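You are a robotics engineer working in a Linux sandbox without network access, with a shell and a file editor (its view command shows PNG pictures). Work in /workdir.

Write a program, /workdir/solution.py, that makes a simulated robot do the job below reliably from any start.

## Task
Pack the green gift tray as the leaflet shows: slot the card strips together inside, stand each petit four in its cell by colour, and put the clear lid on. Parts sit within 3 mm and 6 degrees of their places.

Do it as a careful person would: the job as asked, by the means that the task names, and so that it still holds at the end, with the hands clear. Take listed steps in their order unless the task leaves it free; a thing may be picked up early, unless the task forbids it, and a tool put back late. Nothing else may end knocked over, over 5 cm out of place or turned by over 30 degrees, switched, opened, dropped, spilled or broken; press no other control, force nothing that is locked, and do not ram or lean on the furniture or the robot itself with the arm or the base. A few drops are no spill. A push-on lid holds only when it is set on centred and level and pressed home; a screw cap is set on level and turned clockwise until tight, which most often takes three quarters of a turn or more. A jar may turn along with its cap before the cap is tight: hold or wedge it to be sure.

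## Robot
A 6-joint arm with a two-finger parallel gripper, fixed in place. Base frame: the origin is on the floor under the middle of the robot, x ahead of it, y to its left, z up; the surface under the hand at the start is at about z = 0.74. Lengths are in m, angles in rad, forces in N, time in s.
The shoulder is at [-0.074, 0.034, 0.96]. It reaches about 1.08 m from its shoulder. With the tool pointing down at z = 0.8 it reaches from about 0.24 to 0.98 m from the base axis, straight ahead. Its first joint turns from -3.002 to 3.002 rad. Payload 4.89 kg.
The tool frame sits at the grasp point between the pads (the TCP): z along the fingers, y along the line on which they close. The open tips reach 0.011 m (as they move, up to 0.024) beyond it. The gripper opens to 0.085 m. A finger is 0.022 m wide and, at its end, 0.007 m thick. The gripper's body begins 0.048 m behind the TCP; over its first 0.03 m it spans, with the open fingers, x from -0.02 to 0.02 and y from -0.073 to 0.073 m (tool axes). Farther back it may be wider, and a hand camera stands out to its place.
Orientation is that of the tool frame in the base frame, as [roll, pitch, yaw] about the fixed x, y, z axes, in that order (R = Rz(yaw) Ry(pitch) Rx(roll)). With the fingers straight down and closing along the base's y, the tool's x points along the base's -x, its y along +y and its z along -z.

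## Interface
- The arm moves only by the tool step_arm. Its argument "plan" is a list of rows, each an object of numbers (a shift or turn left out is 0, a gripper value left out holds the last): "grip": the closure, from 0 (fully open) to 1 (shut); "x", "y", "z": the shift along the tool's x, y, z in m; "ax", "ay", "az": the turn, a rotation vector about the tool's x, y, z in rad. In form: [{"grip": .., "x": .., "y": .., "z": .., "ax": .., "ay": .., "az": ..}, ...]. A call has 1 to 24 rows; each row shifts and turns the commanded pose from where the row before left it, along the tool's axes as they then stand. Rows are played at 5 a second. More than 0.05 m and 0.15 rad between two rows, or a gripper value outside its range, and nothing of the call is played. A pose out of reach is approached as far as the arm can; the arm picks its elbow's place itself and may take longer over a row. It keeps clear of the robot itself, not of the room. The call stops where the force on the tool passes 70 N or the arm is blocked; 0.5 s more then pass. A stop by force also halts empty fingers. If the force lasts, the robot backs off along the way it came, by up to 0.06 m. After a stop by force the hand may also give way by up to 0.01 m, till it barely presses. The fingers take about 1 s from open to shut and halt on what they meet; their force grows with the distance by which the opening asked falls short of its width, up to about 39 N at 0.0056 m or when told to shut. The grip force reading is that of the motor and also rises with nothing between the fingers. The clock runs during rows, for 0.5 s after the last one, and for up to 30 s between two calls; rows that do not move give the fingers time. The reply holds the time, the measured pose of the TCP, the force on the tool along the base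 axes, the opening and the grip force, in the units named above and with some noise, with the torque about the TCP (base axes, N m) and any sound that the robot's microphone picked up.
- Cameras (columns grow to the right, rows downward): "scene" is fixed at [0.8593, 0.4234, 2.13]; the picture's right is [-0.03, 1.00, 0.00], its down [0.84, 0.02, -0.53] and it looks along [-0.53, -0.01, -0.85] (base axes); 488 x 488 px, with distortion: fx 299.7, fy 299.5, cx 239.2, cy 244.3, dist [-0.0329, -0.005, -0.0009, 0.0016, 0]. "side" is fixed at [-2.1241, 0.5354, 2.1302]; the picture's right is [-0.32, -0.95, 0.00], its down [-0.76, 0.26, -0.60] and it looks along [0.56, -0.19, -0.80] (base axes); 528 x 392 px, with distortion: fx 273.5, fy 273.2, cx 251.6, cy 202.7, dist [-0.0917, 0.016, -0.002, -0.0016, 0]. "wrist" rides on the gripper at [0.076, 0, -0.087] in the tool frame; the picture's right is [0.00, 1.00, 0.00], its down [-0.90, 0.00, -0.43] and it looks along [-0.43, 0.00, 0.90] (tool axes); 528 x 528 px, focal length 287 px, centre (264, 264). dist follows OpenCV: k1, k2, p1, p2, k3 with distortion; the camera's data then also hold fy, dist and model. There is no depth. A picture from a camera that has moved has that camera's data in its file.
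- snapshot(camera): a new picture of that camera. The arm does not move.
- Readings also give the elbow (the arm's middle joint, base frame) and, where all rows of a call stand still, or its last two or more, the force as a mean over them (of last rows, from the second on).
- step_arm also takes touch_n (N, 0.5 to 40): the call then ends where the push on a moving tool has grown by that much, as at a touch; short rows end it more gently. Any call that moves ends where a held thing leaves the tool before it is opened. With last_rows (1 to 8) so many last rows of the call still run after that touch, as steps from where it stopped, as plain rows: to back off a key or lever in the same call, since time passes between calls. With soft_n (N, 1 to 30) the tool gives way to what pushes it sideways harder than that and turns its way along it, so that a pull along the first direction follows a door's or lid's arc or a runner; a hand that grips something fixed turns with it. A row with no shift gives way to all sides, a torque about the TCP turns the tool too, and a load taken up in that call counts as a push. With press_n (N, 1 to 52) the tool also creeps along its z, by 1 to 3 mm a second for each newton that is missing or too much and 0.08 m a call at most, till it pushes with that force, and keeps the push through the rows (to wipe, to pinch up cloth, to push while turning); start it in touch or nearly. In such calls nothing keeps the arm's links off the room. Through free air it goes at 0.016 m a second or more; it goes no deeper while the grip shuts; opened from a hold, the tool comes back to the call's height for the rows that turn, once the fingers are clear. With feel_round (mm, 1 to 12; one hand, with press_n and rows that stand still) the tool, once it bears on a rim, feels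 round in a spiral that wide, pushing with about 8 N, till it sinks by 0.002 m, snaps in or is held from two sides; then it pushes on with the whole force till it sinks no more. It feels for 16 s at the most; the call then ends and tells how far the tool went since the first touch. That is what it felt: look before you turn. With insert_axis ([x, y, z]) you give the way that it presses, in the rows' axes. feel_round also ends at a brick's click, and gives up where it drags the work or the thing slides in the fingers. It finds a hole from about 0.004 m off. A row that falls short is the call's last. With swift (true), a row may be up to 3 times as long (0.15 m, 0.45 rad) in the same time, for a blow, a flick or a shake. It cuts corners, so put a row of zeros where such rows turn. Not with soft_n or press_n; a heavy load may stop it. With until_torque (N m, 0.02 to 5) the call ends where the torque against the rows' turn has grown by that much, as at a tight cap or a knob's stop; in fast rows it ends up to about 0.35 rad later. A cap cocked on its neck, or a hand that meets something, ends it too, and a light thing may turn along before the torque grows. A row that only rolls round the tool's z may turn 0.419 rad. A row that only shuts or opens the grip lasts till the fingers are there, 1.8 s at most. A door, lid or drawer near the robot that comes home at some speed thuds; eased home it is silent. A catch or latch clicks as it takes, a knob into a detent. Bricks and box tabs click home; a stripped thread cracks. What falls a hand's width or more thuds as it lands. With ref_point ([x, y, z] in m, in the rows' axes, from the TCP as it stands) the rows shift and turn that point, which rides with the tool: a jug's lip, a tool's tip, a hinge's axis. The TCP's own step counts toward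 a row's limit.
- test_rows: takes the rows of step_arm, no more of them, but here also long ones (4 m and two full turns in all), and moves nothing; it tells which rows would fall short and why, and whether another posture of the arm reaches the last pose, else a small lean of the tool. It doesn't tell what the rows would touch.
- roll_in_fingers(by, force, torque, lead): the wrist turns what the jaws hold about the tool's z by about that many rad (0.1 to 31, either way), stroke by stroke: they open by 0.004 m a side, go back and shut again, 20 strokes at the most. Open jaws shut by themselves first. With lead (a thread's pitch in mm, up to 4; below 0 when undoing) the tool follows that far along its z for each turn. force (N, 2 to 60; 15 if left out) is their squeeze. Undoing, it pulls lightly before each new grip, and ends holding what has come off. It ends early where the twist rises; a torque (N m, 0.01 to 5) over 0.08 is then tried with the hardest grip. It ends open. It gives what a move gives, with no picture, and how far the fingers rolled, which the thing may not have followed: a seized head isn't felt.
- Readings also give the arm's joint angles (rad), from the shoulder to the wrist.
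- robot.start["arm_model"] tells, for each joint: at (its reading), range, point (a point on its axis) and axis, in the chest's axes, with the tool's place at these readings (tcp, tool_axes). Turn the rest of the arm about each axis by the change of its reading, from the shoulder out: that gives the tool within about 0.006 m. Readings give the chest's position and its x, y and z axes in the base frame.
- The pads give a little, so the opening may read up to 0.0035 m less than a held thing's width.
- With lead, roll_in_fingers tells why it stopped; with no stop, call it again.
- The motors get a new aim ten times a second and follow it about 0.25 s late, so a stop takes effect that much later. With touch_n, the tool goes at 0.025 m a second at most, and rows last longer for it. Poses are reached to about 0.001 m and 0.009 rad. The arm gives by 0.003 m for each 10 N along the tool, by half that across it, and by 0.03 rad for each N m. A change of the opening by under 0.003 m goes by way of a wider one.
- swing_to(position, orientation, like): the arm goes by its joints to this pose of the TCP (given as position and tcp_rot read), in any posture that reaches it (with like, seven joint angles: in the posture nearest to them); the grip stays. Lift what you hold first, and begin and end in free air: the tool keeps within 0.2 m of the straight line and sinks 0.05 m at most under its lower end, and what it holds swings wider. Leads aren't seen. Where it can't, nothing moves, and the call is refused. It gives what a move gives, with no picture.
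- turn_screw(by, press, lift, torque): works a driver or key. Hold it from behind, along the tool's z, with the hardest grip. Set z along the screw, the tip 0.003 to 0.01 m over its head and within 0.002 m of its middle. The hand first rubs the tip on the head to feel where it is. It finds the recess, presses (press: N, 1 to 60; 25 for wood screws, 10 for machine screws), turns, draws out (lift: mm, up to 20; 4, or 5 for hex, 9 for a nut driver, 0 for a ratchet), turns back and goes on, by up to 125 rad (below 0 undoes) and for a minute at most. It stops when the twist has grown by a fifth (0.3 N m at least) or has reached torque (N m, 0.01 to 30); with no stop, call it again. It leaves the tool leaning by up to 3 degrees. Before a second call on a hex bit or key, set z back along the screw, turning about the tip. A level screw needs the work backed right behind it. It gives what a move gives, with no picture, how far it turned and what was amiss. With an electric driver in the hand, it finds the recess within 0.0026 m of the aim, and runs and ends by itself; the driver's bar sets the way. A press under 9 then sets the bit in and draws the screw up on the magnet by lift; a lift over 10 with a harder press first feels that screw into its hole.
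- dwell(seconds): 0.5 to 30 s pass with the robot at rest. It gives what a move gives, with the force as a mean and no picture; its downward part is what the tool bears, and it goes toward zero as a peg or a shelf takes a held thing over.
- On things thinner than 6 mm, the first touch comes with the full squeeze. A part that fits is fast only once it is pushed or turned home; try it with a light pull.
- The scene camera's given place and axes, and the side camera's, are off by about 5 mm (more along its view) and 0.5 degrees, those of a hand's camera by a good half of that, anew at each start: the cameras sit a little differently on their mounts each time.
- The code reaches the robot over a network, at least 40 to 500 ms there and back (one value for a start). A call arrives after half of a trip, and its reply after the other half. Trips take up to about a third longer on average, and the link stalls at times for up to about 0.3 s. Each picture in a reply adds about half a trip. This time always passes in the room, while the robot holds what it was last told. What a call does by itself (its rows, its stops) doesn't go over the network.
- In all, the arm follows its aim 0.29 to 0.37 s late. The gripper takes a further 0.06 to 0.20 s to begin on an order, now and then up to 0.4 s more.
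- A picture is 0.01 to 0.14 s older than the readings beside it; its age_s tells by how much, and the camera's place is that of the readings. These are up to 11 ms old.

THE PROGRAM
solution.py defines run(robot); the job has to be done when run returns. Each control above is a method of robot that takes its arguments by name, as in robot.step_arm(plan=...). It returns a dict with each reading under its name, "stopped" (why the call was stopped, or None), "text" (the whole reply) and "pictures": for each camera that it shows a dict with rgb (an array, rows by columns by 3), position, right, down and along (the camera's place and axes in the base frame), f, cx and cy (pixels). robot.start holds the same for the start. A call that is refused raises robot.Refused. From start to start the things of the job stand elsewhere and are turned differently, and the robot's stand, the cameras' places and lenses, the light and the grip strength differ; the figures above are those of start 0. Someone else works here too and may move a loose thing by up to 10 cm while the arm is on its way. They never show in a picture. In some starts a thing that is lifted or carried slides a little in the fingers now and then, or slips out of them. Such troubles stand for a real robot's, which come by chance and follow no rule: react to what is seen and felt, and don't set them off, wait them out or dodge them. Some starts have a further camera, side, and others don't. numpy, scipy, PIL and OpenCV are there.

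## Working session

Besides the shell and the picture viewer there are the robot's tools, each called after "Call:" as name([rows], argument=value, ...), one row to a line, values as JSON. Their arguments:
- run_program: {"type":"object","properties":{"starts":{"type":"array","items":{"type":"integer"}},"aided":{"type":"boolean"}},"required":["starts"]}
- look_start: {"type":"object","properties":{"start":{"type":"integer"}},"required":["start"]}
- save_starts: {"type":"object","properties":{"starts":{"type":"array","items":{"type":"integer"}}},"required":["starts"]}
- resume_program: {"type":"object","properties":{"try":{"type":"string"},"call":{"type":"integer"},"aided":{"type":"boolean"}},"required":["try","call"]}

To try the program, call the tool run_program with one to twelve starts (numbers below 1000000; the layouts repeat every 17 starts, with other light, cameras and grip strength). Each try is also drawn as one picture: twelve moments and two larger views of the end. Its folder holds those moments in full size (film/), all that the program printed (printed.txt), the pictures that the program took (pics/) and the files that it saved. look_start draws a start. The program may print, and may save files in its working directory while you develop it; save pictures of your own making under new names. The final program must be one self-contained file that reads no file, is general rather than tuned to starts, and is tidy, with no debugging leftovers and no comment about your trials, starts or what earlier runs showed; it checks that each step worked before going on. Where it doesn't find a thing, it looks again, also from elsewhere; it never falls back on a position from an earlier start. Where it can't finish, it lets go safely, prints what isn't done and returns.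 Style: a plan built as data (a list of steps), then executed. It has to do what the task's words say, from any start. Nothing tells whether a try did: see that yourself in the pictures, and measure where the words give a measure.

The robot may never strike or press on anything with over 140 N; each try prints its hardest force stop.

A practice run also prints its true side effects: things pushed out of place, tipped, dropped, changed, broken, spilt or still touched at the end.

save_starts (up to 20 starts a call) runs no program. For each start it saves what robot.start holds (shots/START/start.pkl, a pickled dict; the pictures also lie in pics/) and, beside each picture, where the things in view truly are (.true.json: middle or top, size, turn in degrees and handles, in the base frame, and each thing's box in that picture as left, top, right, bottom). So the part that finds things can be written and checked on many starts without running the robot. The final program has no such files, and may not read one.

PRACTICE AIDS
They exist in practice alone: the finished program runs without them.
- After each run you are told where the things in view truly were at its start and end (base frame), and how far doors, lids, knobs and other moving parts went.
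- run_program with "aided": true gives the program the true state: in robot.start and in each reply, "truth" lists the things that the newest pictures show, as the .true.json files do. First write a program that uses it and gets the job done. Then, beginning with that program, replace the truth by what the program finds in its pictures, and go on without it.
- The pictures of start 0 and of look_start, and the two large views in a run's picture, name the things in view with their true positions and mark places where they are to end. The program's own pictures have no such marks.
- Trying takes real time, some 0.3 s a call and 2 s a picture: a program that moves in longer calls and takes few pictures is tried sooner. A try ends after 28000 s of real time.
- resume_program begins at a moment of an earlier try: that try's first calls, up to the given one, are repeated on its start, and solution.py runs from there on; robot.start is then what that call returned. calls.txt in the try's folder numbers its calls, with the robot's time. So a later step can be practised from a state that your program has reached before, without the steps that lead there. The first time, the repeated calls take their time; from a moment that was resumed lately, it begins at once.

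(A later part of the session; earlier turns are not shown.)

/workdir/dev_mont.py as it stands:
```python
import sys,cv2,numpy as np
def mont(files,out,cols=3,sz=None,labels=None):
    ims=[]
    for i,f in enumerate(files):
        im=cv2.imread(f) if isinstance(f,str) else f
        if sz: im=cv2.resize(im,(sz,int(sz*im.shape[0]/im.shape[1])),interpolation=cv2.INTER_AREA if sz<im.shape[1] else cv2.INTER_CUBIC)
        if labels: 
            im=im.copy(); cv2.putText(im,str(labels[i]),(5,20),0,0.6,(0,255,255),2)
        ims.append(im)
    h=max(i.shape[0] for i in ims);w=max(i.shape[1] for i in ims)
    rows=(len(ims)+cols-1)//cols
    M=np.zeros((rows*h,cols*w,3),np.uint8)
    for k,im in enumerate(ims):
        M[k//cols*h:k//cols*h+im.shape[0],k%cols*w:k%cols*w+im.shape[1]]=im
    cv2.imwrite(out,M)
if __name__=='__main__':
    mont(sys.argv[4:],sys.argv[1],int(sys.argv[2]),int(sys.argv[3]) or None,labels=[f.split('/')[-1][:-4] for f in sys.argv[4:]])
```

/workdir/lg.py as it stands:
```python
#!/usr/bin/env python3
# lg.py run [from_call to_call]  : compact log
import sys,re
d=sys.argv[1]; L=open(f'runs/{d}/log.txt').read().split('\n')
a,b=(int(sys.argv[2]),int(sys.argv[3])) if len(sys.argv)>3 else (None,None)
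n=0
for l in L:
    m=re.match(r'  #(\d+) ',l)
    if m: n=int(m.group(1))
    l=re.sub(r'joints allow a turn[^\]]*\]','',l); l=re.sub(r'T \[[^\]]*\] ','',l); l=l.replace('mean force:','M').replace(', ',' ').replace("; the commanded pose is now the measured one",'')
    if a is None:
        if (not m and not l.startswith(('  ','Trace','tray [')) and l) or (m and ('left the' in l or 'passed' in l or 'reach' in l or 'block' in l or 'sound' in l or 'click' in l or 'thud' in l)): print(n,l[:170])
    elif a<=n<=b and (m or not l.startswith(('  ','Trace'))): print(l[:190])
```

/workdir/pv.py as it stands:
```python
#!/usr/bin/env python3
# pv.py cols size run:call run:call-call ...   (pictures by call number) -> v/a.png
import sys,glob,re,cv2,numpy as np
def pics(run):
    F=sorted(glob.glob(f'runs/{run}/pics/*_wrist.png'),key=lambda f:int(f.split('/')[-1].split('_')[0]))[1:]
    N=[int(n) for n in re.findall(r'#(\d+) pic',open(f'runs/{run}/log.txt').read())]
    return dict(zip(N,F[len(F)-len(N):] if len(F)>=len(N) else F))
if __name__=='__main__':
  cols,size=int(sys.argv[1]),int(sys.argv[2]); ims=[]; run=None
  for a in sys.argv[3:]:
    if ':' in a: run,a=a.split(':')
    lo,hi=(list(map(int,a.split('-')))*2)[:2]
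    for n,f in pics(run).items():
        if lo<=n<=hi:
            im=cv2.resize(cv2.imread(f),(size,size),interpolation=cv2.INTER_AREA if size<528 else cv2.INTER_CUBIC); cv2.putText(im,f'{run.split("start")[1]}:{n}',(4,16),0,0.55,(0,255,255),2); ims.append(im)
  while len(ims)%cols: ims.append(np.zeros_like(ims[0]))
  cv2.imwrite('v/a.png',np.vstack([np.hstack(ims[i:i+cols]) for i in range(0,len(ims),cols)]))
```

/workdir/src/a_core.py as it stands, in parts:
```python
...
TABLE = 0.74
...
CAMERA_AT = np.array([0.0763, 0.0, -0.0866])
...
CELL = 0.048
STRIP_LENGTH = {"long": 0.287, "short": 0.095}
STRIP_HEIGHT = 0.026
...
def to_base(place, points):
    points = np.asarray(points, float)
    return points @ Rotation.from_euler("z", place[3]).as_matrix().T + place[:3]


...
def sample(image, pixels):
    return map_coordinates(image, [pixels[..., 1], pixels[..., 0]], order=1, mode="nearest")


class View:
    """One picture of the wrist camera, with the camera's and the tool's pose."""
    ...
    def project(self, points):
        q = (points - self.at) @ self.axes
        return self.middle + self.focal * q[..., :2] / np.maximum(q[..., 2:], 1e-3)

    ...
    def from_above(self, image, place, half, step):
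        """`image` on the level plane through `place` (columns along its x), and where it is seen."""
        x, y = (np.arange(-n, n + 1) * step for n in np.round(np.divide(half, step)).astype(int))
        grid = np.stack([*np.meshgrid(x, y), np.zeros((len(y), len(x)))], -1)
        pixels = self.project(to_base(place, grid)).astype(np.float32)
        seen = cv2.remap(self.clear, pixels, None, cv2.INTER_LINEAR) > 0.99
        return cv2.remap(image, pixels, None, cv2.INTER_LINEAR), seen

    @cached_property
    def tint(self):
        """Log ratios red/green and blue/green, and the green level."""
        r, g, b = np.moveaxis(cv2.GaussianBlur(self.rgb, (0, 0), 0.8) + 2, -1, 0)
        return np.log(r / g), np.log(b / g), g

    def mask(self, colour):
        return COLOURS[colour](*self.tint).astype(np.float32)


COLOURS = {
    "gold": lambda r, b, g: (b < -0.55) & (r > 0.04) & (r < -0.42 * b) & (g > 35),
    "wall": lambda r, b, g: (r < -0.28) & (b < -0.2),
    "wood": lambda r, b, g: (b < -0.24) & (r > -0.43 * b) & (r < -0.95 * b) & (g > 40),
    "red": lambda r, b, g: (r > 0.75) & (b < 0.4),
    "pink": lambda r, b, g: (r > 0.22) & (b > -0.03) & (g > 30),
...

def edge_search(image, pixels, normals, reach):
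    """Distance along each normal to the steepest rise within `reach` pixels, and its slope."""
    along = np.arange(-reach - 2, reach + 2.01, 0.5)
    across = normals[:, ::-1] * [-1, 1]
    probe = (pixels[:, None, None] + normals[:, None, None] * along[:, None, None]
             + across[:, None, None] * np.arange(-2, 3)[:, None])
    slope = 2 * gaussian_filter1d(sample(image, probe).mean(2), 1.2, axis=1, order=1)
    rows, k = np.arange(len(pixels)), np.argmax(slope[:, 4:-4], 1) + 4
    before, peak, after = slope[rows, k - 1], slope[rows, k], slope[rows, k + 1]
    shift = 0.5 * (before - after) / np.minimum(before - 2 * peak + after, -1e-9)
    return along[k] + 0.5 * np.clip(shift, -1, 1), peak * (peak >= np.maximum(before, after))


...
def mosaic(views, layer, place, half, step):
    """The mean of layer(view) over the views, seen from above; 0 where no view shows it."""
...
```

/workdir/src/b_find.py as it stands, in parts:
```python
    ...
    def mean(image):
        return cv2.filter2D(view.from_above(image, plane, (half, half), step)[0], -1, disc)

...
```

```bash
cd /workdir; for s in 4 9 0 1 2 3; do echo "== $s"; ./lg.py 010_start$s | grep -v "survey\|mount" | sed 's/\[-*3\.1[^]]*\]//; s/gripped/\n&/; s/INHAND/IH/; s/FAIL Trouble(.the arm stopped short//; s/stopped in row//; s/the held thing left the tool/LEFT/g; s/F \[[^]]*\]//; s/M \[[^]]*\]//' | sed 's/^[0-9]* IH/IH/; s/^[0-9]* down/down/' | tr '\n' ' ' | sed 's/\([0-9]*\)  *gripped/\n\1/g' | cut -c1-170; echo; done
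```

```text
== 4

36 long 0.0023 15.0 down 4.4 
59 short 0.0019 14.8 down 7.5 
82 short 0.0021 15.2 down 8.8 
104 short 0.0019 14.5 down 7.8 
127 short 0.0018 14.6 down 9.0 
150 short 0.0022 15.4 down 6.0 
171 pink [-1.0 -0.9 -2.0] 0.0318 20.8 IH [0.2 1.1 0.4] 0.0318 IH [0.1 1.1 0.4] 0.0318 down 0.1 
188 pink [-0.3 -0.1 -1.4] 0.0325 20.9 IH [-0.1 0.2 0.3] 0.0325 192   #192 t337.4 n15  [143.2 642.9 868.8]   w 0.0 15.3  11: LEFT IH None 0.0 down -3.0 
206 pink [-1.7 -1.1 -3.7] 0.032 20.9 IH [-0.1 1.1 0.6] 0.032 IH [-0.0 1.2 0.4] 0.032 down 1.6 
224 brown [1.1 -0.3 -3.6] 0.0318 20.8 IH [-0.2 0.5 -0.3] 0.0318 IH [-0.2 0.6 -0.1] 0.0318 down 1.6 
243 brown [1.2 0.1 -1.3] 0.0316 21.1 IH [0.1 0.0 -1.1] 0.0316 IH [-0.2 0.0 -0.4] 0.0316 down -0.8 
264 brown [-3.4 0.5 -0.2] 0.0318 20.4 IH [-0.0 -0.3 -1.6] 0.0318 IH [-0.1 -0.3 -1.3] 0.0318 down -1.6 
282 brown [-0.3 -0.4 -2.9] 0.0317 20.8 IH [-0.1 0.6 -3.4] 0.0316 IH [-0.3 0.6 -3.0] 0.0316 down 3.8 
299 pink [-0.7 -0.7 -0.8] 0.0321 20.9 IH [-0.8 0.7 0.8] 0.0321 IH [-0.7 0.7 0.6] 0.0319 down -1.3 
317 green [0.3 0.4 -0.4] 0.032 20.8 IH [-0.1 -0.3 0.3] 0.032 IH [-0.2 -0.3 0.4] 0.032 down -1.6 
335 green [-0.7 0.1 -1.4] 0.0319 20.9 IH [-0.2 -0.0 0.6] 0.0319 IH [-0.2 -0.0 0.5] 0.0319 down -0.8 
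352 green [-0.6 0.6 -1.7] 0.0315 21.0 IH [0.0 -0.5 0.3] 0.0315 IH [-0.0 -0.5 0.4] 0.0315 down -0.3 
370 green [0.2 0.4 -2.5] 0.0324 21.0 IH [-0.2 -0.4 0.1] 0.0324 IH [-0.1 -0.4 0.1] 0.0324 down 0.7 

== 9

35 long 0.0018 33.0 down 7.7 57 FAIL Trouble('met') 
71 short 0.0021 32.7 down 7.8 
93 short 0.002 32.1 97   #97 t183.1 n13  [428.2 434.0 870.6]   w 0.0 31.6   13: LEFT 97  ( 13: LEFT)') 
111 short 0.002 32.3 down 5.5 
134 short 0.0018 32.4 down 6.0 
155 brown [1.5 -1.5 1.1] 0.0326 38.8 IH [-0.1 1.5 -0.9] 0.0317 IH [-0.5 1.5 -0.2] 0.0317 down -3.3 
172 brown [0.7 0.1 -1.5] 0.0324 38.2 IH [0.1 -0.2 -0.8] 0.0324 IH [0.4 -0.1 -0.8] 0.0316 down -0.3 
190 brown [-0.9 -0.8 -4.1] 0.0313 38.2 IH [0.6 0.8 -1.4] 0.0313 IH None 0.0313 down 8.7 
208 brown [0.3 0.6 1.1] 0.0 31.8 IH None 0.0 IH None 0.0 down -5.2 
226 pink [2.0 -1.0 -2.0] 0.0323 38.7 IH [-0.4 0.9 0.6] 0.0323 IH [-0.3 0.8 1.8] 0.032 down -1.2 
244 pink [1.2 1.7 -3.2] 0.0316 38.5 IH [-0.5 -1.9 0.8] 0.0316 IH None 0.0314 down -1.5 
262 pink [1.1 -0.9 -1.3] 0.0321 38.5 IH [-0.1 0.7 0.9] 0.0321 IH [-0.1 0.8 0.8] 0.0321 down -1.0 
280 pink [2.0 -0.5 -1.6] 0.0323 39.0 IH [-0.6 0.3 1.2] 0.0323 IH [-0.2 0.3 0.7] 0.0323 down -0.7 
298 green [1.0 2.1 -1.2] 0.0324 38.9 IH [-0.7 -2.2 1.1] 0.0324 IH [-0.5 -2.2 0.9] 0.0324 down -0.8 
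316 green [1.2 -2.8 -2.1] 0.0318 39.0 IH [0.1 2.7 1.0] 0.0318 IH [-0.1 2.7 1.2] 0.0318 down -0.0 
334 green [4.2 1.6 -2.4] 0.032 38.7 IH [-0.7 -1.8 0.9] 0.032 IH [-0.6 -1.7 0.7] 0.032 down 0.6 
353 green [1.0 -0.2 -1.9] 0.0322 38.9 IH [-0.1 0.1 0.9] 0.0322 IH [-0.1 0.1 0.9] 0.0322 down 0.0 

== 0

35 long 0.0018 33.4 down 0.9 
56 short 0.0019 32.0 down -0.5 
78 short 0.0021 31.9 down -0.9 
99 short 0.0019 32.3 down 7.8 
121 short 0.0021 32.7 down -0.7 
142 short 0.0019 32.6 down -0.4 
162 pink [1.3 0.8 -1.8] 0.0317 38.9 IH [-0.2 -1.0 0.9] 0.0317 IH [-0.1 -1.0 0.7] 0.0317 down -0.2 
179 pink [-0.0 1.4 -2.5] 0.0315 38.7 IH [-0.1 -1.7 0.7] 0.0315 IH [0.1 -1.7 0.4] 0.0315 down 0.6 
196 pink [0.4 0.4 -2.5] 0.0319 39.2 IH [-0.2 -0.6 1.3] 0.0319 IH [0.1 -0.6 0.9] 0.0319 down 0.2 
214 green [0.4 -0.5 -1.7] 0.0325 38.6 IH [-0.1 0.3 1.0] 0.0325 IH [0.1 0.3 0.9] 0.0325 down -0.4 
231 brown [-0.0 -1.3 -1.7] 0.0327 38.6 IH [0.6 1.4 -1.4] 0.0327 IH [0.1 1.3 -0.4] 0.0327 down 0.1 
248 brown [0.6 -1.7 -1.9] 0.0317 38.8 IH [0.3 1.7 -1.0] 0.0317 IH [-0.1 1.8 -0.1] 0.0317 down 0.1 
266 brown [0.5 -0.4 -2.0] 0.0321 39.4 IH [0.4 0.3 -0.7] 0.0321 IH [0.3 0.3 -0.3] 0.0321 down -0.1 
283 brown [0.0 -0.3 -3.0] 0.0323 38.8 IH [0.1 0.3 -0.8] 0.0323 IH [-0.1 0.3 -0.3] 0.0323 down 1.1 
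300 pink [-0.1 -0.3 -1.5] 0.0324 38.1 IH [-0.1 -0.0 1.3] 0.0324 IH [-0.0 -0.0 1.3] 0.0324 down -0.3 
317 green [-0.2 -0.5 -1.7] 0.0315 38.7 IH [-0.1 0.3 0.9] 0.0315 IH [0.0 0.3 0.8] 0.0315 down -0.1 
334 green [0.2 -0.3 -2.1] 0.0315 38.5 IH [-0.3 0.1 1.0] 0.0315 IH [-0.1 0.1 0.7] 0.0315 down 0.1 
352 green [-0.1 0.5 -1.8] 0.0325 38.7 IH [-0.2 -0.7 1.3] 0.0325 IH [-0.1 -0.7 1.1] 0.0325 down -0.2 

== 1

40 long 0.0021 30.2 down 6.1 
64 short 0.0021 30.1 68   #68 t110.6 n14  [522.0 597.8 870.6]   w 0.0001 29.2   14: LEFT 68  ( 14: LEFT)') 
82 short 0.0022 29.8 down 6.2 
105 short 0.0021 29.6 down 7.6 
128 short 0.002 29.5 down 7.0 
152 short 0.0019 29.7 down 9.8 
172 pink [0.3 -1.4 -1.7] 0.0326 35.7 IH [-0.6 1.5 0.5] 0.0326 IH [-0.6 1.5 0.4] 0.0326 down -0.5 
190 brown [0.2 -0.4 -3.3] 0.0314 35.9 IH [-0.1 0.5 -0.9] 0.0314 IH [-0.7 0.5 -4.9] 0.0311 down 6.2 
208 pink [0.4 -2.2 -3.1] 0.0318 35.6 IH [-0.2 2.2 -2.9] 0.0311 IH None 0.0311 down 4.3 
226 pink [0.1 -0.2 -1.0] 0.0322 35.5 IH [-0.7 0.3 0.6] 0.0322 IH [-0.7 0.2 0.8] 0.0319 down -1.2 
246 pink [2.0 0.9 -2.9] 0.0317 35.4 IH [-0.9 -0.9 0.6] 0.0317 IH [-0.9 -0.9 0.5] 0.0317 down 0.8 
264 green [1.1 0.1 -1.2] 0.031 36.2 IH [-0.5 -0.0 0.3] 0.031 IH [-0.5 -0.0 0.2] 0.031 down -0.4 
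282 green [-0.6 1.4 -1.8] 0.0317 35.7 IH [-0.6 -1.3 0.7] 0.0317 IH [-0.5 -1.3 0.6] 0.0315 down -0.4 
300 green [0.4 3.2 -1.3] 0.0311 36.2 IH [-0.8 -3.3 0.4] 0.0311 IH [-0.7 -3.2 0.3] 0.0311 down -0.6 314 FAIL ValueError('min() iterable argument is empty') 
327 brown [1.1 -1.0 -3.6] 0.0323 35.8 IH [-0.1 1.1 -1.1] 0.0323 IH [-0.2 1.2 -1.0] 0.0323 down 1.6 
344 brown [1.1 -1.2 -1.7] 0.0325 35.6 IH [-0.4 1.4 -0.7] 0.0325 IH [-0.4 1.3 -0.5] 0.0325 down -0.1 
362 brown [-1.0 -0.1 -2.8] 0.032 35.8 IH [-0.5 0.3 0.2] 0.032 IH [-0.4 0.2 0.1] 0.032 down 0.7 376 FAIL ValueError('min() iterable argument is empty') 

== 2

36 long 0.0018 35.1 down 8.5 
58 short 0.0019 34.7 down 6.9 
80 short 0.0018 34.3 down 8.0 
103 short 0.0023 34.7 down 8.6 
126 short 0.0019 34.6 down 8.3 
149 short 0.0021 33.9 153   #153 t237.9 n10  [708.0 443.0 870.1]   w 0.0001 33.2  1: LEFT 153  ( 1: LEFT)') 
165 brown [-1.5 -1.3 -2.4] 0.0323 41.1 IH [0.7 1.5 -0.8] 0.0323 IH [0.6 1.5 -0.5] 0.0323 down 0.5 
184 pink [0.0 1.0 -2.0] 0.0315 40.7 IH [0.1 -0.8 0.5] 0.0315 IH [0.2 -0.8 2.7] 0.0312 down -2.3 
202 pink [-0.5 0.7 -2.3] 0.0318 40.7 IH [-0.2 -0.6 0.6] 0.0317 IH [0.1 -0.5 1.2] 0.0317 down -0.6 
220 pink [0.4 -0.7 -1.5] 0.0321 40.3 IH [-0.3 0.9 0.6] 0.0321 IH [-0.3 0.9 0.7] 0.0321 down -0.6 
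238 pink [-0.8 0.5 -2.4] 0.032 41.1 IH [-0.0 -0.3 0.1] 0.032 IH [0.1 -0.3 -0.1] 0.032 down 0.5 
256 green [-0.1 1.2 -1.0] 0.0324 41.0 258   #258 t417.9 n14  [545.1 577.3 869.6]   w 0.0 31.8   14: LEFT 258  ( 14: LEFT)') 
270 green [0.9 -0.6 -2.0] 0.0318 41.0 IH [-0.0 0.9 0.5] 0.0318 IH [0.2 0.9 0.3] 0.0318 down 0.2 
288 green [-1.3 -0.1 -1.3] 0.0321 40.9 IH [0.5 0.3 0.5] 0.0321 IH [0.6 0.3 0.3] 0.0321 down -0.7 
305 green [-0.7 0.2 -3.5] 0.0325 41.2 IH [-0.2 0.1 0.7] 0.0325 IH [-0.2 0.1 0.8] 0.0325 down 1.5 
322 brown [-0.8 -0.1 -2.0] 0.0323 41.2 IH [0.1 0.3 0.0] 0.0315 IH [0.1 0.4 -1.8] 0.0315 down 2.2 
339 brown [-1.5 0.3 -2.6] 0.0323 40.8 IH [0.2 -0.1 -0.9] 0.0323 IH [0.2 -0.1 -0.7] 0.0323 down 0.7 

== 3

36 long 0.0022 33.2 down 6.8 
59 short 0.002 32.5 down 1.1 
81 short 0.002 32.5 down 6.4 
103 short 0.0021 32.3 down 8.6 
125 short 0.0019 32.2 down 8.9 
148 short 0.002 32.8 down 6.4 
168 brown [0.3 -0.2 -1.0] 0.0315 38.7 IH [-0.1 0.2 -1.2] 0.0315 IH [-0.4 0.2 -0.5] 0.0315 down -1.1 
186 brown [0.5 -0.7 -1.7] 0.0318 38.9 IH [0.3 0.6 -1.5] 0.0318 IH [-0.2 0.6 -0.6] 0.0318 down -0.4 
204 brown [0.7 -0.6 -1.3] 0.0326 39.4 IH [0.1 0.5 -2.0] 0.0317 IH [-0.4 0.6 -1.1] 0.0317 down -0.4 
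222 pink [0.4 -0.4 -1.8] 0.0315 39.7 IH [-0.5 0.1 0.1] 0.0315 IH [-0.6 0.1 0.2] 0.0315 down -0.1 
240 pink [0.1 -1.0 -3.5] 0.0324 38.9 IH [-0.4 0.8 0.4] 0.0324 IH [-0.4 0.8 0.4] 0.0324 down 1.7 
258 pink [1.1 -0.7 -1.7] 0.0328 39.6 IH [-0.6 0.5 0.1] 0.0328 IH [-0.7 0.5 0.1] 0.0328 down -0.1 
275 pink [0.1 -0.6 -1.2] 0.0324 38.7 IH [-0.1 0.4 0.2] 0.0324 279   #279 t527.4 n12  [257.4 538.5 868.9]   w 0.0 31.3 heard: thud  10: LEFT IH None 0.0 down -2.9 
293 green [0.0 0.3 -3.3] 0.0318 38.7 IH [-0.3 -0.5 -0.3] 0.0318 IH [-0.1 -0.5 -0.2] 0.0314 down 1.4 
310 green [0.1 0.6 -1.9] 0.0323 38.7 IH [-0.3 -0.8 0.5] 0.0323 IH [-0.2 -0.8 0.3] 0.0323 down -0.0 
328 green [0.5 0.1 -3.9] 0.0321 38.9 IH [-0.3 -0.3 -0.0] 0.0312 IH [-0.3 -0.3 0.0] 0.0312 down 2.1 
346 green [-0.4 -0.6 -2.1] 0.0324 39.1 IH [-0.5 0.5 0.2] 0.0324 IH [-0.3 0.5 0.1] 0.0324 down 0.4 
365 brown [-0.2 -0.2 -2.4] 0.0327 38.6 IH [-0.3 0.1 -1.0] 0.0327 IH [-0.4 0.2 -0.7] 0.0327 down 0.5 379 FAIL ValueError('min() iterable argument is empty') 
```

```bash
cd /workdir && ./pv.py 4 440 010_start9:98-102 010_start1:69-73 010_start2:154-157 259-262 010_start4:193 010_start1:60 010_start9:58-61 010_start9:195
```

```text
(no output)
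```

View /workdir/v/a.png

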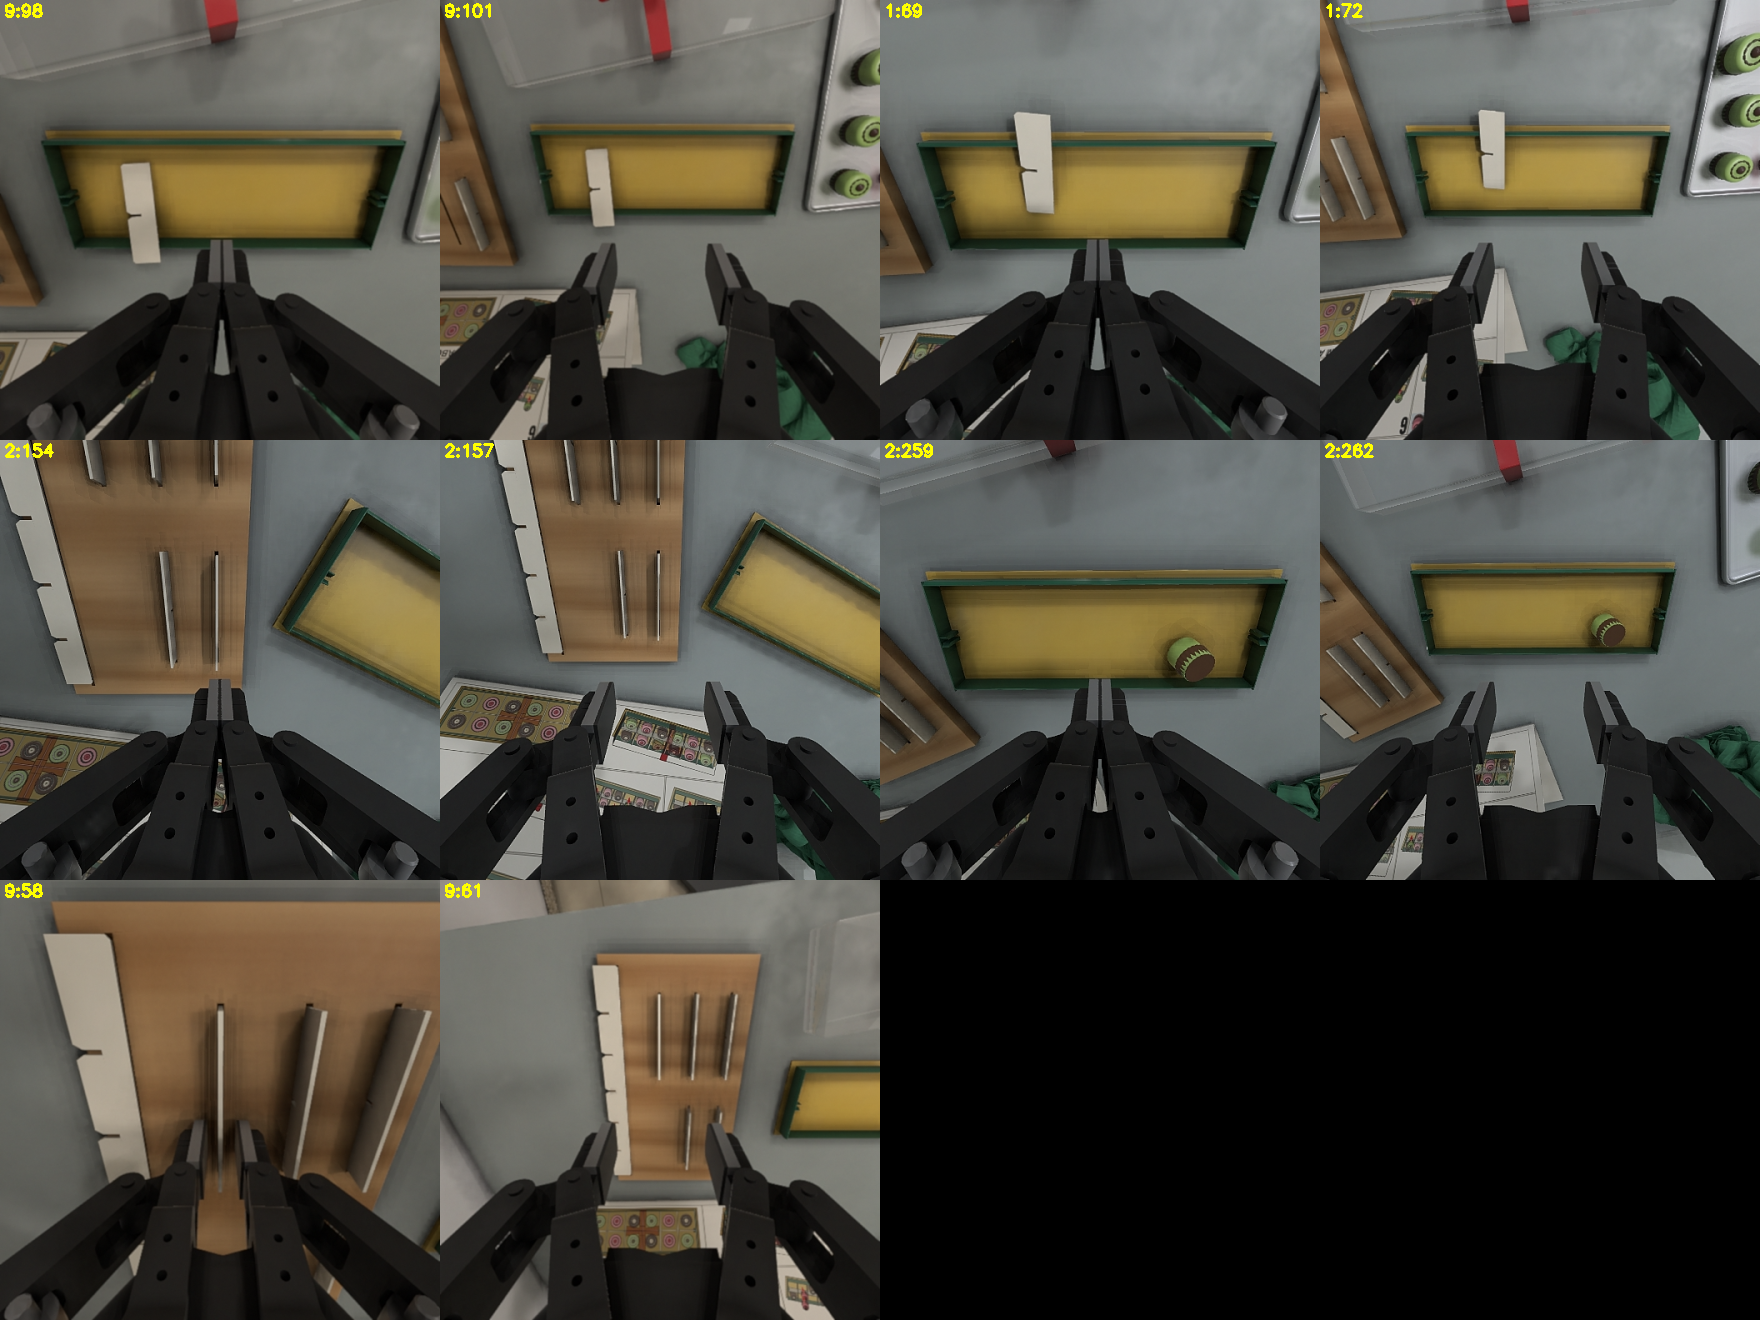

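```bash
cd /workdir && cat > dev/runs.py <<'E'
import sys,re,json,glob,pickle,time,numpy as np,cv2
sys.path.insert(0,'.'); sys.path.insert(0,'dev')
from pv import pics
from dev_mont import mont
np.set_printoptions(suppress=True,linewidth=200)
exec(''.join(open(f).read() for f in sorted(glob.glob('src/[a-y]_*.py'))))
def mm(v): return None if v is None else np.round(np.asarray(v,float)*1000,1).tolist()
def log(*a): pass
class Run:
    def __init__(s,name):
        s.name=name; s.P=pics(name); s.L=open(f'runs/{name}/log.txt').read().split('\n')
        d=pickle.load(open(f'runs/{name}/start.pkl','rb')); p=json.load(open(f'runs/{name}/pics/000_wrist.json'))
        s.off=np.array(p['position'])-Rotation.from_euler('xyz',d['tcp_rot']).as_matrix()@CAMERA_AT-d['position']
        s.mount=np.zeros(6); s.w={}; s.notes=[]; w=0.085; n=0
        for l in s.L:
            m=re.match(r'  #(\d+) ',l)
            if m:
                n=int(m.group(1)); k=re.search(r' w (-?[\d.]+) ',l)
                if k: w=float(k.group(1))
                s.w[n]=w
            else: s.notes.append((n,l))
            if l.startswith('mount'):
                a=re.findall(r'\[[^\]]*\]',l); s.mount=np.array(eval(a[0]))/1e3; s.tray=np.array(eval(a[1]))/1e3
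    def view(s,n):
        f=s.P[n]; p=json.load(open(f[:-3]+'json')); p['rgb']=cv2.imread(f)[:,:,::-1]
        return View(p,s.w[n],s.off,s.mount)
    def after(s,n,k=0): return [m for m in s.P if m>n][k]
E
cat > dev/t_hand.py <<'E'
exec(open('dev/runs.py').read())
rows=[]
for s in (4,9,1,2,3):
    r=Run(f'010_start{s}'); o=[]
    for n,l in r.notes:
        if l.startswith(('gripped long','gripped short')):
            for k in range(3):
                im=r.view(r.after(n,k)).rgb[0:500,246:282].astype(np.uint8)[:,:,::-1]; o.append(im)
            o.append(np.zeros((500,6,3),np.uint8)+255)
    a=np.hstack(o); rows.append(np.pad(a,((0,0),(0,700-a.shape[1]),(0,0))))
cv2.imwrite('v/a.png',np.vstack([np.hstack(rows[:2]),np.hstack(rows[2:4])]))
E
python3 dev/t_hand.py
```

```text
(no output)
```

View /workdir/v/a.png

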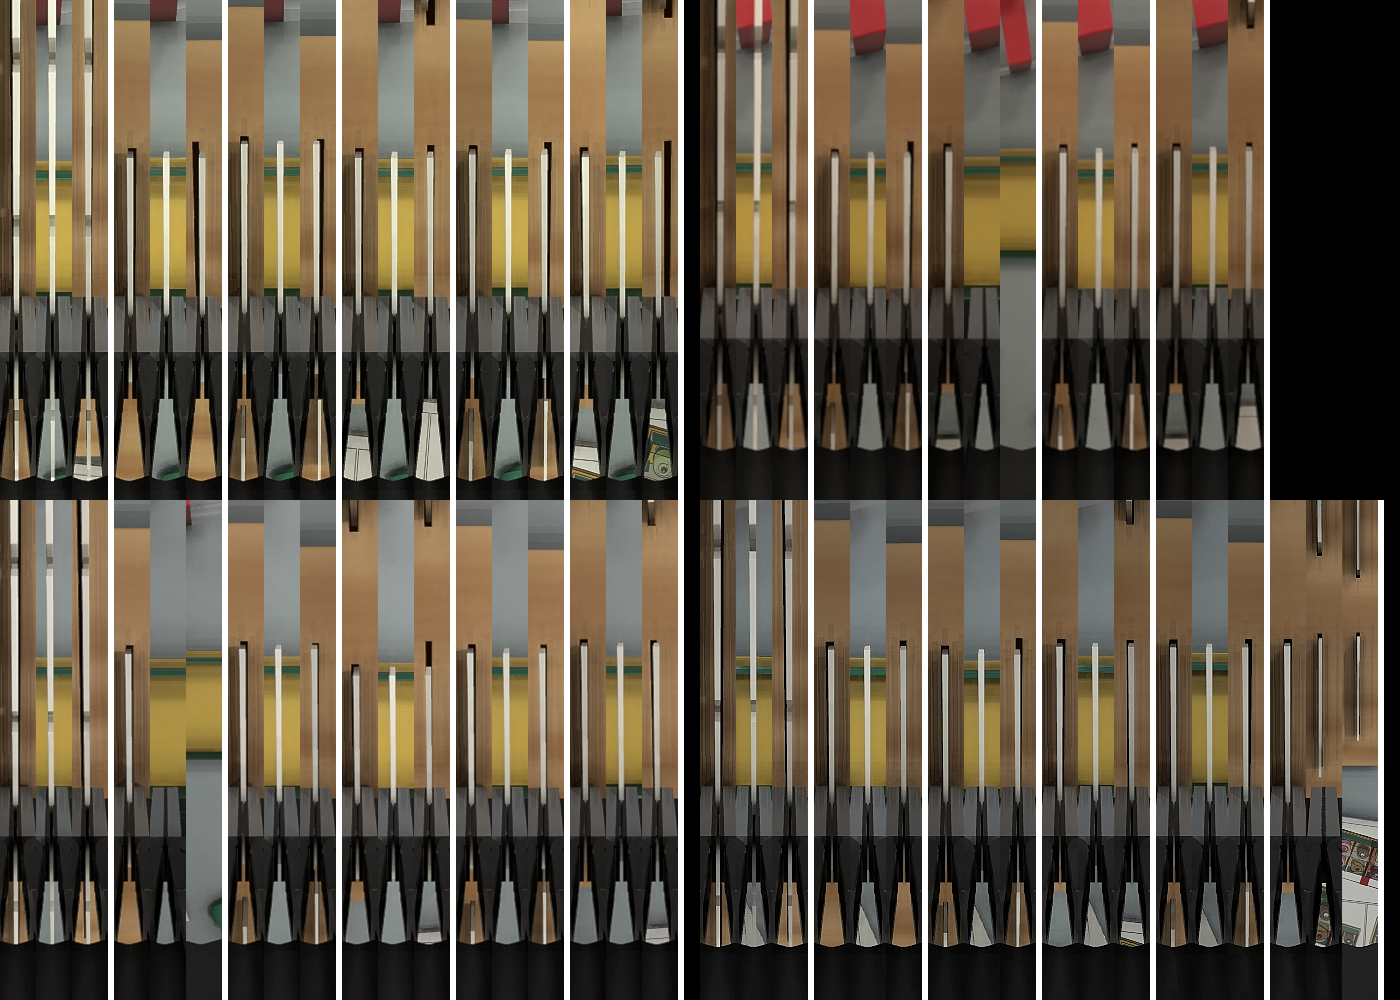

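```bash
cd /workdir && cat > dev/t_m2.py <<'E'
exec(open('dev/runs.py').read())
def ramp(v,lo,hi): return np.clip((v-lo)/(hi-lo),0,1)
def bal(v):
    r,b,g=v.tint; grey=(np.abs(r)<0.13)&(np.abs(b)<0.16)&(g>55)&(v.clear>0)
    return r-np.median(r[grey]),b-np.median(b[grey]),g/np.median(g[grey])
o=[]
for name,n in (('010_start9',98),('010_start1',72),('010_start2',154),('010_start9',58),('009_start4',495),('009_start4',394)):
    v=Run(name).view(n); r,b,g=bal(v)
    card=(r-b>0.09)&(r-b<0.5)&(r>0.02)&(r<0.22)&(b<0)&(g>0.6)
    o.append(np.vstack([v.rgb[:,:,::-1].astype(np.uint8),cv2.cvtColor((card*v.clear*255).astype(np.uint8),cv2.COLOR_GRAY2BGR)])[::1])
cv2.imwrite('v/a.png',cv2.resize(np.hstack(o),None,fx=0.6,fy=0.6,interpolation=cv2.INTER_AREA))
v=Run('009_start4').view(394); r,b,g=bal(v)
for nm,(x,y) in dict(lybrown_ice=(320,243),lybrown_cup=(343,243),up_brown=(190,236),pink=(250,240),pinkcup=(272,240),gold=(200,175),shade=(130,240),face=(88,180)).items(): print(nm,v.rgb[y,x],np.round([r[y,x],b[y,x],g[y,x]],2))
r4=Run('009_start4')
ims=[r4.view(495).rgb[130:390,100:360],r4.view(580).rgb[0:260,150:410],Run('010_start2').view(259).rgb[150:410,240:500]]
cv2.imwrite('v/b.png',cv2.resize(np.hstack(ims)[:,:,::-1].astype(np.uint8),None,fx=2,fy=2,interpolation=cv2.INTER_CUBIC))
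a,b=cv2.imread('v/a.png'),cv2.imread('v/b.png'); cv2.imwrite('v/a.png',np.vstack([a,np.pad(b,((0,0),(0,a.shape[1]-b.shape[1]),(0,0)))]))
E
python3 dev/t_m2.py
```

```text
lybrown_ice [113. 101.  94.] [ 0.16 -0.02  0.69]
lybrown_cup [42. 31. 14.] [ 0.28 -0.43  0.3 ]
up_brown [72. 53. 44.] [ 0.34 -0.14  0.37]
pink [234. 164. 174.] [0.41 0.12 1.11]
pinkcup [228. 178. 181.] [0.32 0.06 1.07]
gold [142. 117.  56.] [ 0.24 -0.67  0.8 ]
shade [112.  93.  43.] [ 0.24 -0.7   0.64]
face [103.  98.  79.] [ 0.1  -0.16  0.67]
```

View /workdir/v/a.png

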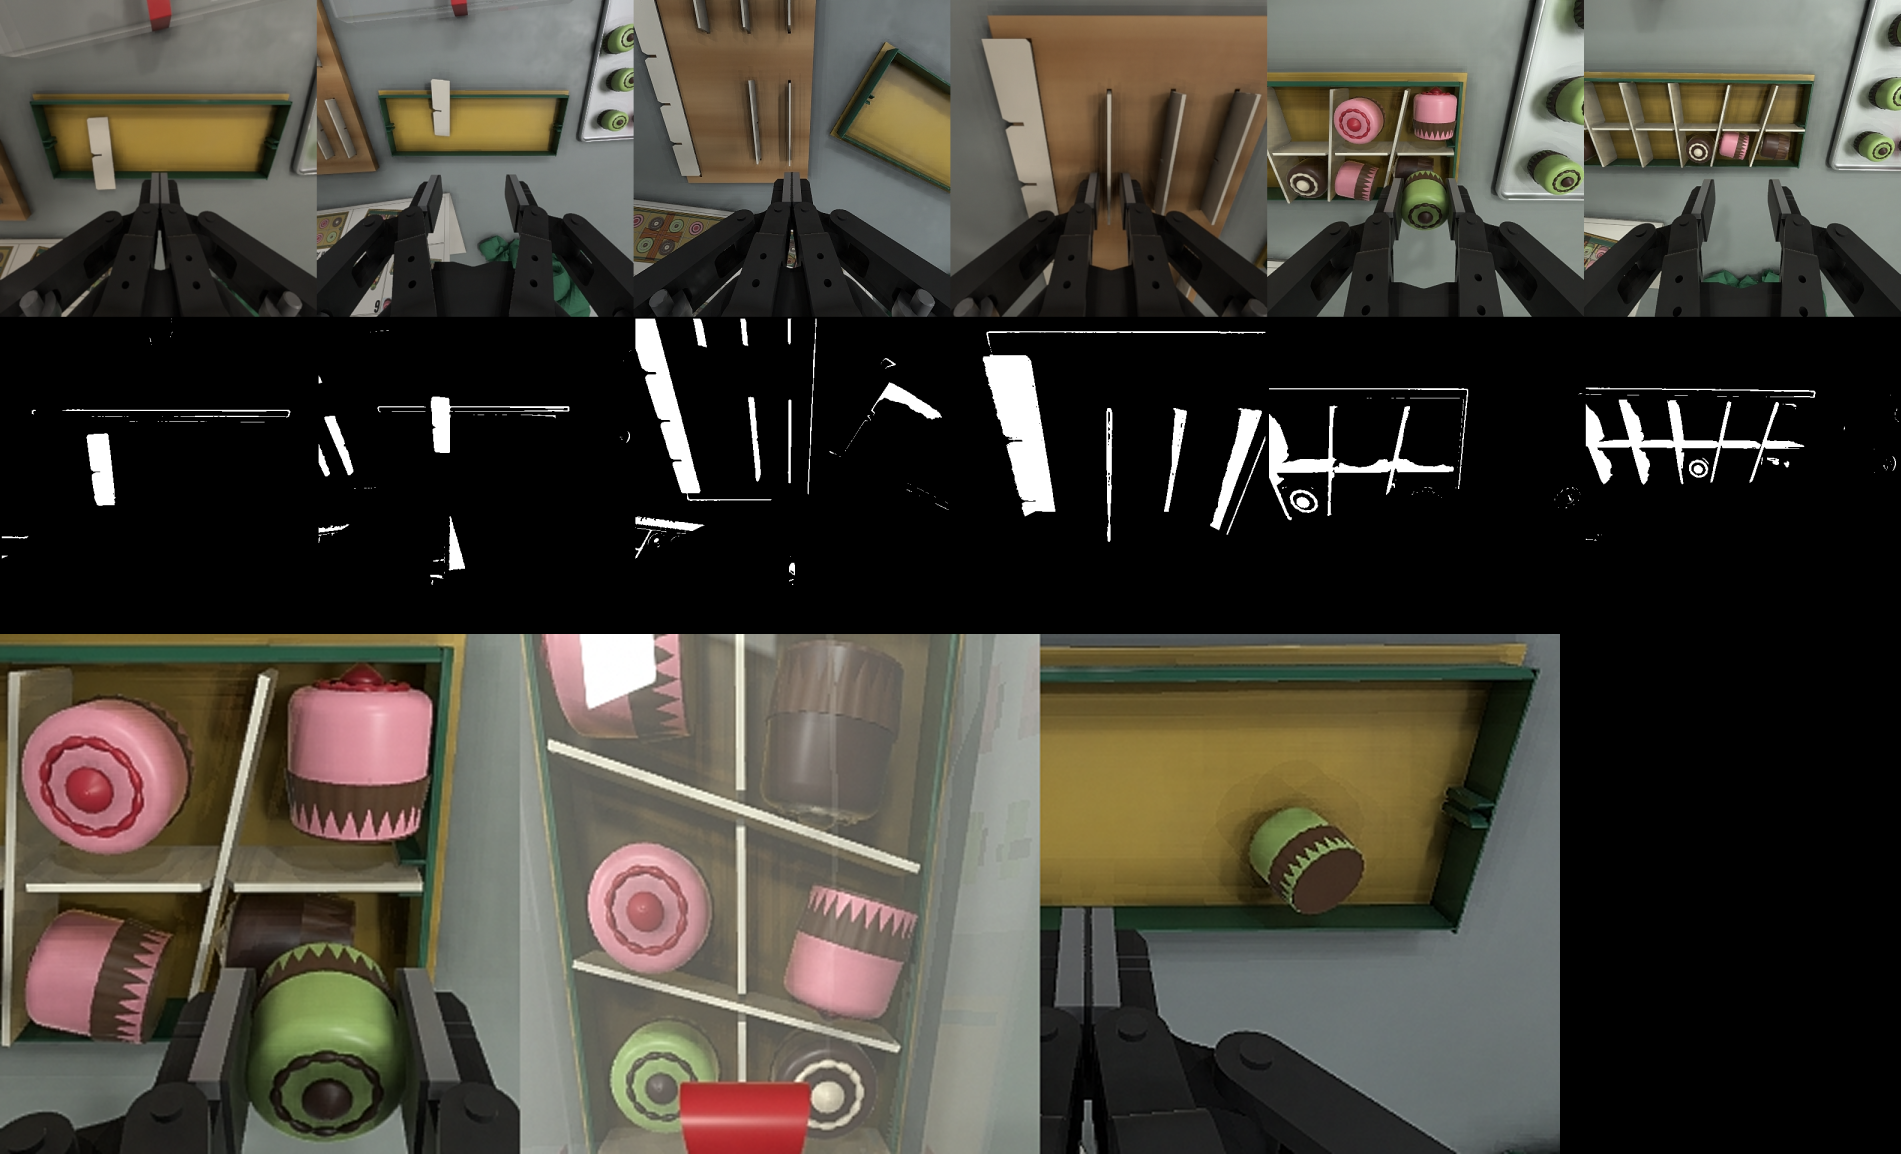

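```bash
cd /workdir && python3 - <<'E'
p='src/a_core.py'; s=open(p).read()
s=s.replace('''    def mask(self, colour):
        return COLOURS[colour](*self.tint).astype(np.float32)
''','''    @cached_property
    def against_table(self):
        """The tint relative to the grey table top."""
        r, b, g = self.tint
        grey = (np.abs(r) < 0.13) & (np.abs(b) < 0.16) & (g > 55) & (self.clear > 0)
        if grey.mean() < 0.01:
            return r, b, g / 120
        return r - np.median(r[grey]), b - np.median(b[grey]), g / np.median(g[grey])

    def mask(self, colour):
        if colour in SHADES:
            return SHADES[colour](*self.against_table).astype(np.float32)
        return COLOURS[colour](*self.tint).astype(np.float32)
''')
s=s.replace('''

def edge_search(''','''SHADES = {
    "card": lambda r, b, g: (r - b > 0.09) & (r - b < 0.5) & (r > 0.02) & (r < 0.22) & (b < 0) & (g > 0.6),
    "brown": lambda r, b, g: (r > 0.15) & (r < 0.8) & (b > -0.75 * r) & (b < 0.1) & (g < 0.7),
}


def edge_search(''')
open(p,'w').write(s)
E
cat > src/b_fallen.py <<'E'


# ---------------------------------------------------------------- things in any attitude
# A "body" is (points, normals, labels) on a thing's surface; a "lie" is [x, y, z, yaw, pitch, roll].

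def lie_axes(lie):
    return Rotation.from_euler("ZYX", lie[..., 3:]).as_matrix()


def agreement(views, evidence, body, lies):
    """For each lie: the evidence for each point's label, averaged over the body as the views see it."""
    points, normals, labels = body
    axes = lie_axes(lies).transpose(0, 2, 1)
    points, normals = lies[:, None, :3] + points @ axes, normals @ axes
    total = 0
    for view, layers in zip(views, evidence):
        rays = view.at - points
        facing = np.maximum((rays * normals).sum(-1) / np.linalg.norm(rays, axis=-1), 0)
        column, row = np.clip(view.project(points) + 0.5, 0, len(view.rgb) - 1).astype(int).transpose(2, 0, 1)
        total = total + (facing * layers[labels, row, column]).mean(1)
    return total / len(views)


def evolve(score, states, spread, rounds=14):
    """The best state found by keeping the best ones and scattering ever closer round them."""
    chance = np.random.default_rng(0)
    for round_ in range(rounds):
        scores = np.concatenate([score(part) for part in np.array_split(states, len(states) // 500 + 1)])
        best = states[np.argsort(-scores)[:max(60 - 6 * round_, 10)]]
        brood = np.repeat(best, 600 // len(best), 0)
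        states = np.r_[best, brood + chance.normal(size=brood.shape) * spread * 0.8 ** round_]
    return best[0], scores.max()


def scatter(spots, heights, count):
    """Lies of any attitude at the given spots, between two heights."""
    chance = np.random.default_rng(0)
    return np.c_[spots[chance.integers(len(spots), size=count), :2], chance.uniform(*heights, count),
                 Rotation.random(count, random_state=0).as_euler("ZYX")]


def spots_of(view, layer, centre, reach, size):
    """Positions within reach of the centre where a layer is filled over `size`."""
    plane, step = np.array([centre[0], centre[1], TABLE + 0.018, 0.0]), 0.002
    filled = cv2.blur(mosaic([view], lambda _: layer, plane, (reach, reach), step), (round(size / step),) * 2)
    cells = np.argwhere(filled > 0.6)[:, ::-1] - len(filled) // 2
    return plane[:2] + cells * step


def strip_body(kind):
    """Both faces of a strip (label 0) and a margin round it (label 1); z is toward its upper edge."""
    half, high = STRIP_LENGTH[kind] / 2, STRIP_HEIGHT / 2
    along = np.linspace(-1, 1, 16 if kind == "short" else 24) * (half - 0.001)
    face = [(x, z) for x in along for z in np.linspace(-1, 1, 6) * (high - 0.001)]
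    margin = [(x, side * (high + 0.0025)) for x in along for side in (-1, 1)]
    margin += [(side * (half + 0.0025), z) for z in np.linspace(-high, high, 5) for side in (-1, 1)]
    points = np.array([(x, side * 0.001, z) for x, z in face + margin for side in (-1, 1)])
    return points, points * [0, 1000, 0], np.repeat([0] * len(face) + [1] * len(margin), 2)


def card_evidence(view, standing):
    """For and against card in each pixel; nothing where a strip known to be standing is seen."""
    open_ = view.clear.copy()
    for kind, strip in standing:
        half = STRIP_LENGTH[kind] / 2 + 0.002
        corners = [(x, y, z) for x in (-half, half) for y in (-0.003, 0.003) for z in (0, -STRIP_HEIGHT)]
        cv2.fillConvexPoly(open_, cv2.convexHull(view.project(to_base(strip, corners)).astype(np.int32)), 0)
    card = cv2.GaussianBlur(view.mask("card"), (0, 0), 1.0)
    return np.stack([2 * card - 1, -2 * card]) * open_


def fit_fallen_strip(views, kind, standing, centre, reach):
    """The lie of a strip that is not among the standing ones, or None."""
    evidence = [card_evidence(view, standing) for view in views]
    spots = spots_of(views[0], np.maximum(evidence[0][0], 0), centre, reach, 0.006)
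    if not len(spots):
        return None
    lies = scatter(spots, (TABLE, TABLE + 0.045), 12000)
    lies[:, 4] *= 0.3 if kind == "short" else 0.08
    body, turn = strip_body(kind), 0.012 / STRIP_LENGTH[kind]
    lie, score = evolve(lambda q: agreement(views, evidence, body, q), lies,
                        np.array([0.006, 0.006, 0.006, turn, turn, 0.25]), 20)
    log('fallen strip', score)  #DBG
    if score < 0.05:
        return None
    slots = [(x + dx, 0, z) for x in ([0] if kind == "short" else np.arange(-2, 3) * CELL)
             for dx in np.linspace(-0.003, 0.003, 7) for z in np.linspace(0.003, 0.011, 5)]
    slots = np.array(slots) * [1, 1, -1 if kind == "short" else 1]
    gaps = [sum((1 - sample(view.mask("card"), view.project(lie[:3] + slots * [1, 1, up] @ lie_axes(lie).T))).sum()
                for view in views) for up in (1, -1)]
    log('gaps', gaps)  #DBG
    return lie + [0, 0, 0, 0, 0, np.pi * (gaps[1] > gaps[0])]
E
cat > dev/t_fs.py <<'E'
exec(open('dev/runs.py').read())
log=print
def draw(v,lie,kind):
    im=v.rgb[:,:,::-1].astype(np.uint8).copy()
    if lie is not None:
        h=STRIP_LENGTH[kind]/2; P=np.array([[-h,0,.013],[h,0,.013],[h,0,-.013],[-h,0,-.013]])@lie_axes(lie).T+lie[:3]; px=(v.project(P)*16).astype(np.int32)
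        cv2.polylines(im,[px],True,(255,0,0),1,cv2.LINE_AA,4); cv2.line(im,px[0],px[1],(0,0,255),1,cv2.LINE_AA,4)
    return im
if __name__=='__main__':
  o=[]
  for name,ns,kind in (('010_start9',(98,101),'short'),('010_start1',(69,72),'short'),('010_start2',(154,157),'long')):
    r=Run(name); V=[r.view(n) for n in ns]; t=time.time()
    lie=fit_fallen_strip(V,kind,[],V[0].tcp,0.2); print(mm(lie[:3]),np.degrees(lie[3:]).round(),time.time()-t)
    o.append(draw(V[0],lie,kind)[100:400])
  mont(o,'v/a.png',3)
E
python3 dev/t_fs.py
```

```text
fallen strip 0.30533455268005905
gaps [np.float32(9.723482), np.float32(0.0)]
[490.0, 384.2, 750.8] [  41.  -14. -104.] 1.5068104267120361
fallen strip 0.2828786328680621
gaps [np.float32(6.6400023), np.float32(0.0)]
[539.5, 540.4, 748.4] [ 36.  13. -98.] 1.406930685043335
fallen strip 0.19772260681592957
gaps [np.float32(0.0), np.float32(94.58167)]
[761.7, 283.0, 752.5] [54. -2. 87.] 2.1410582065582275
```

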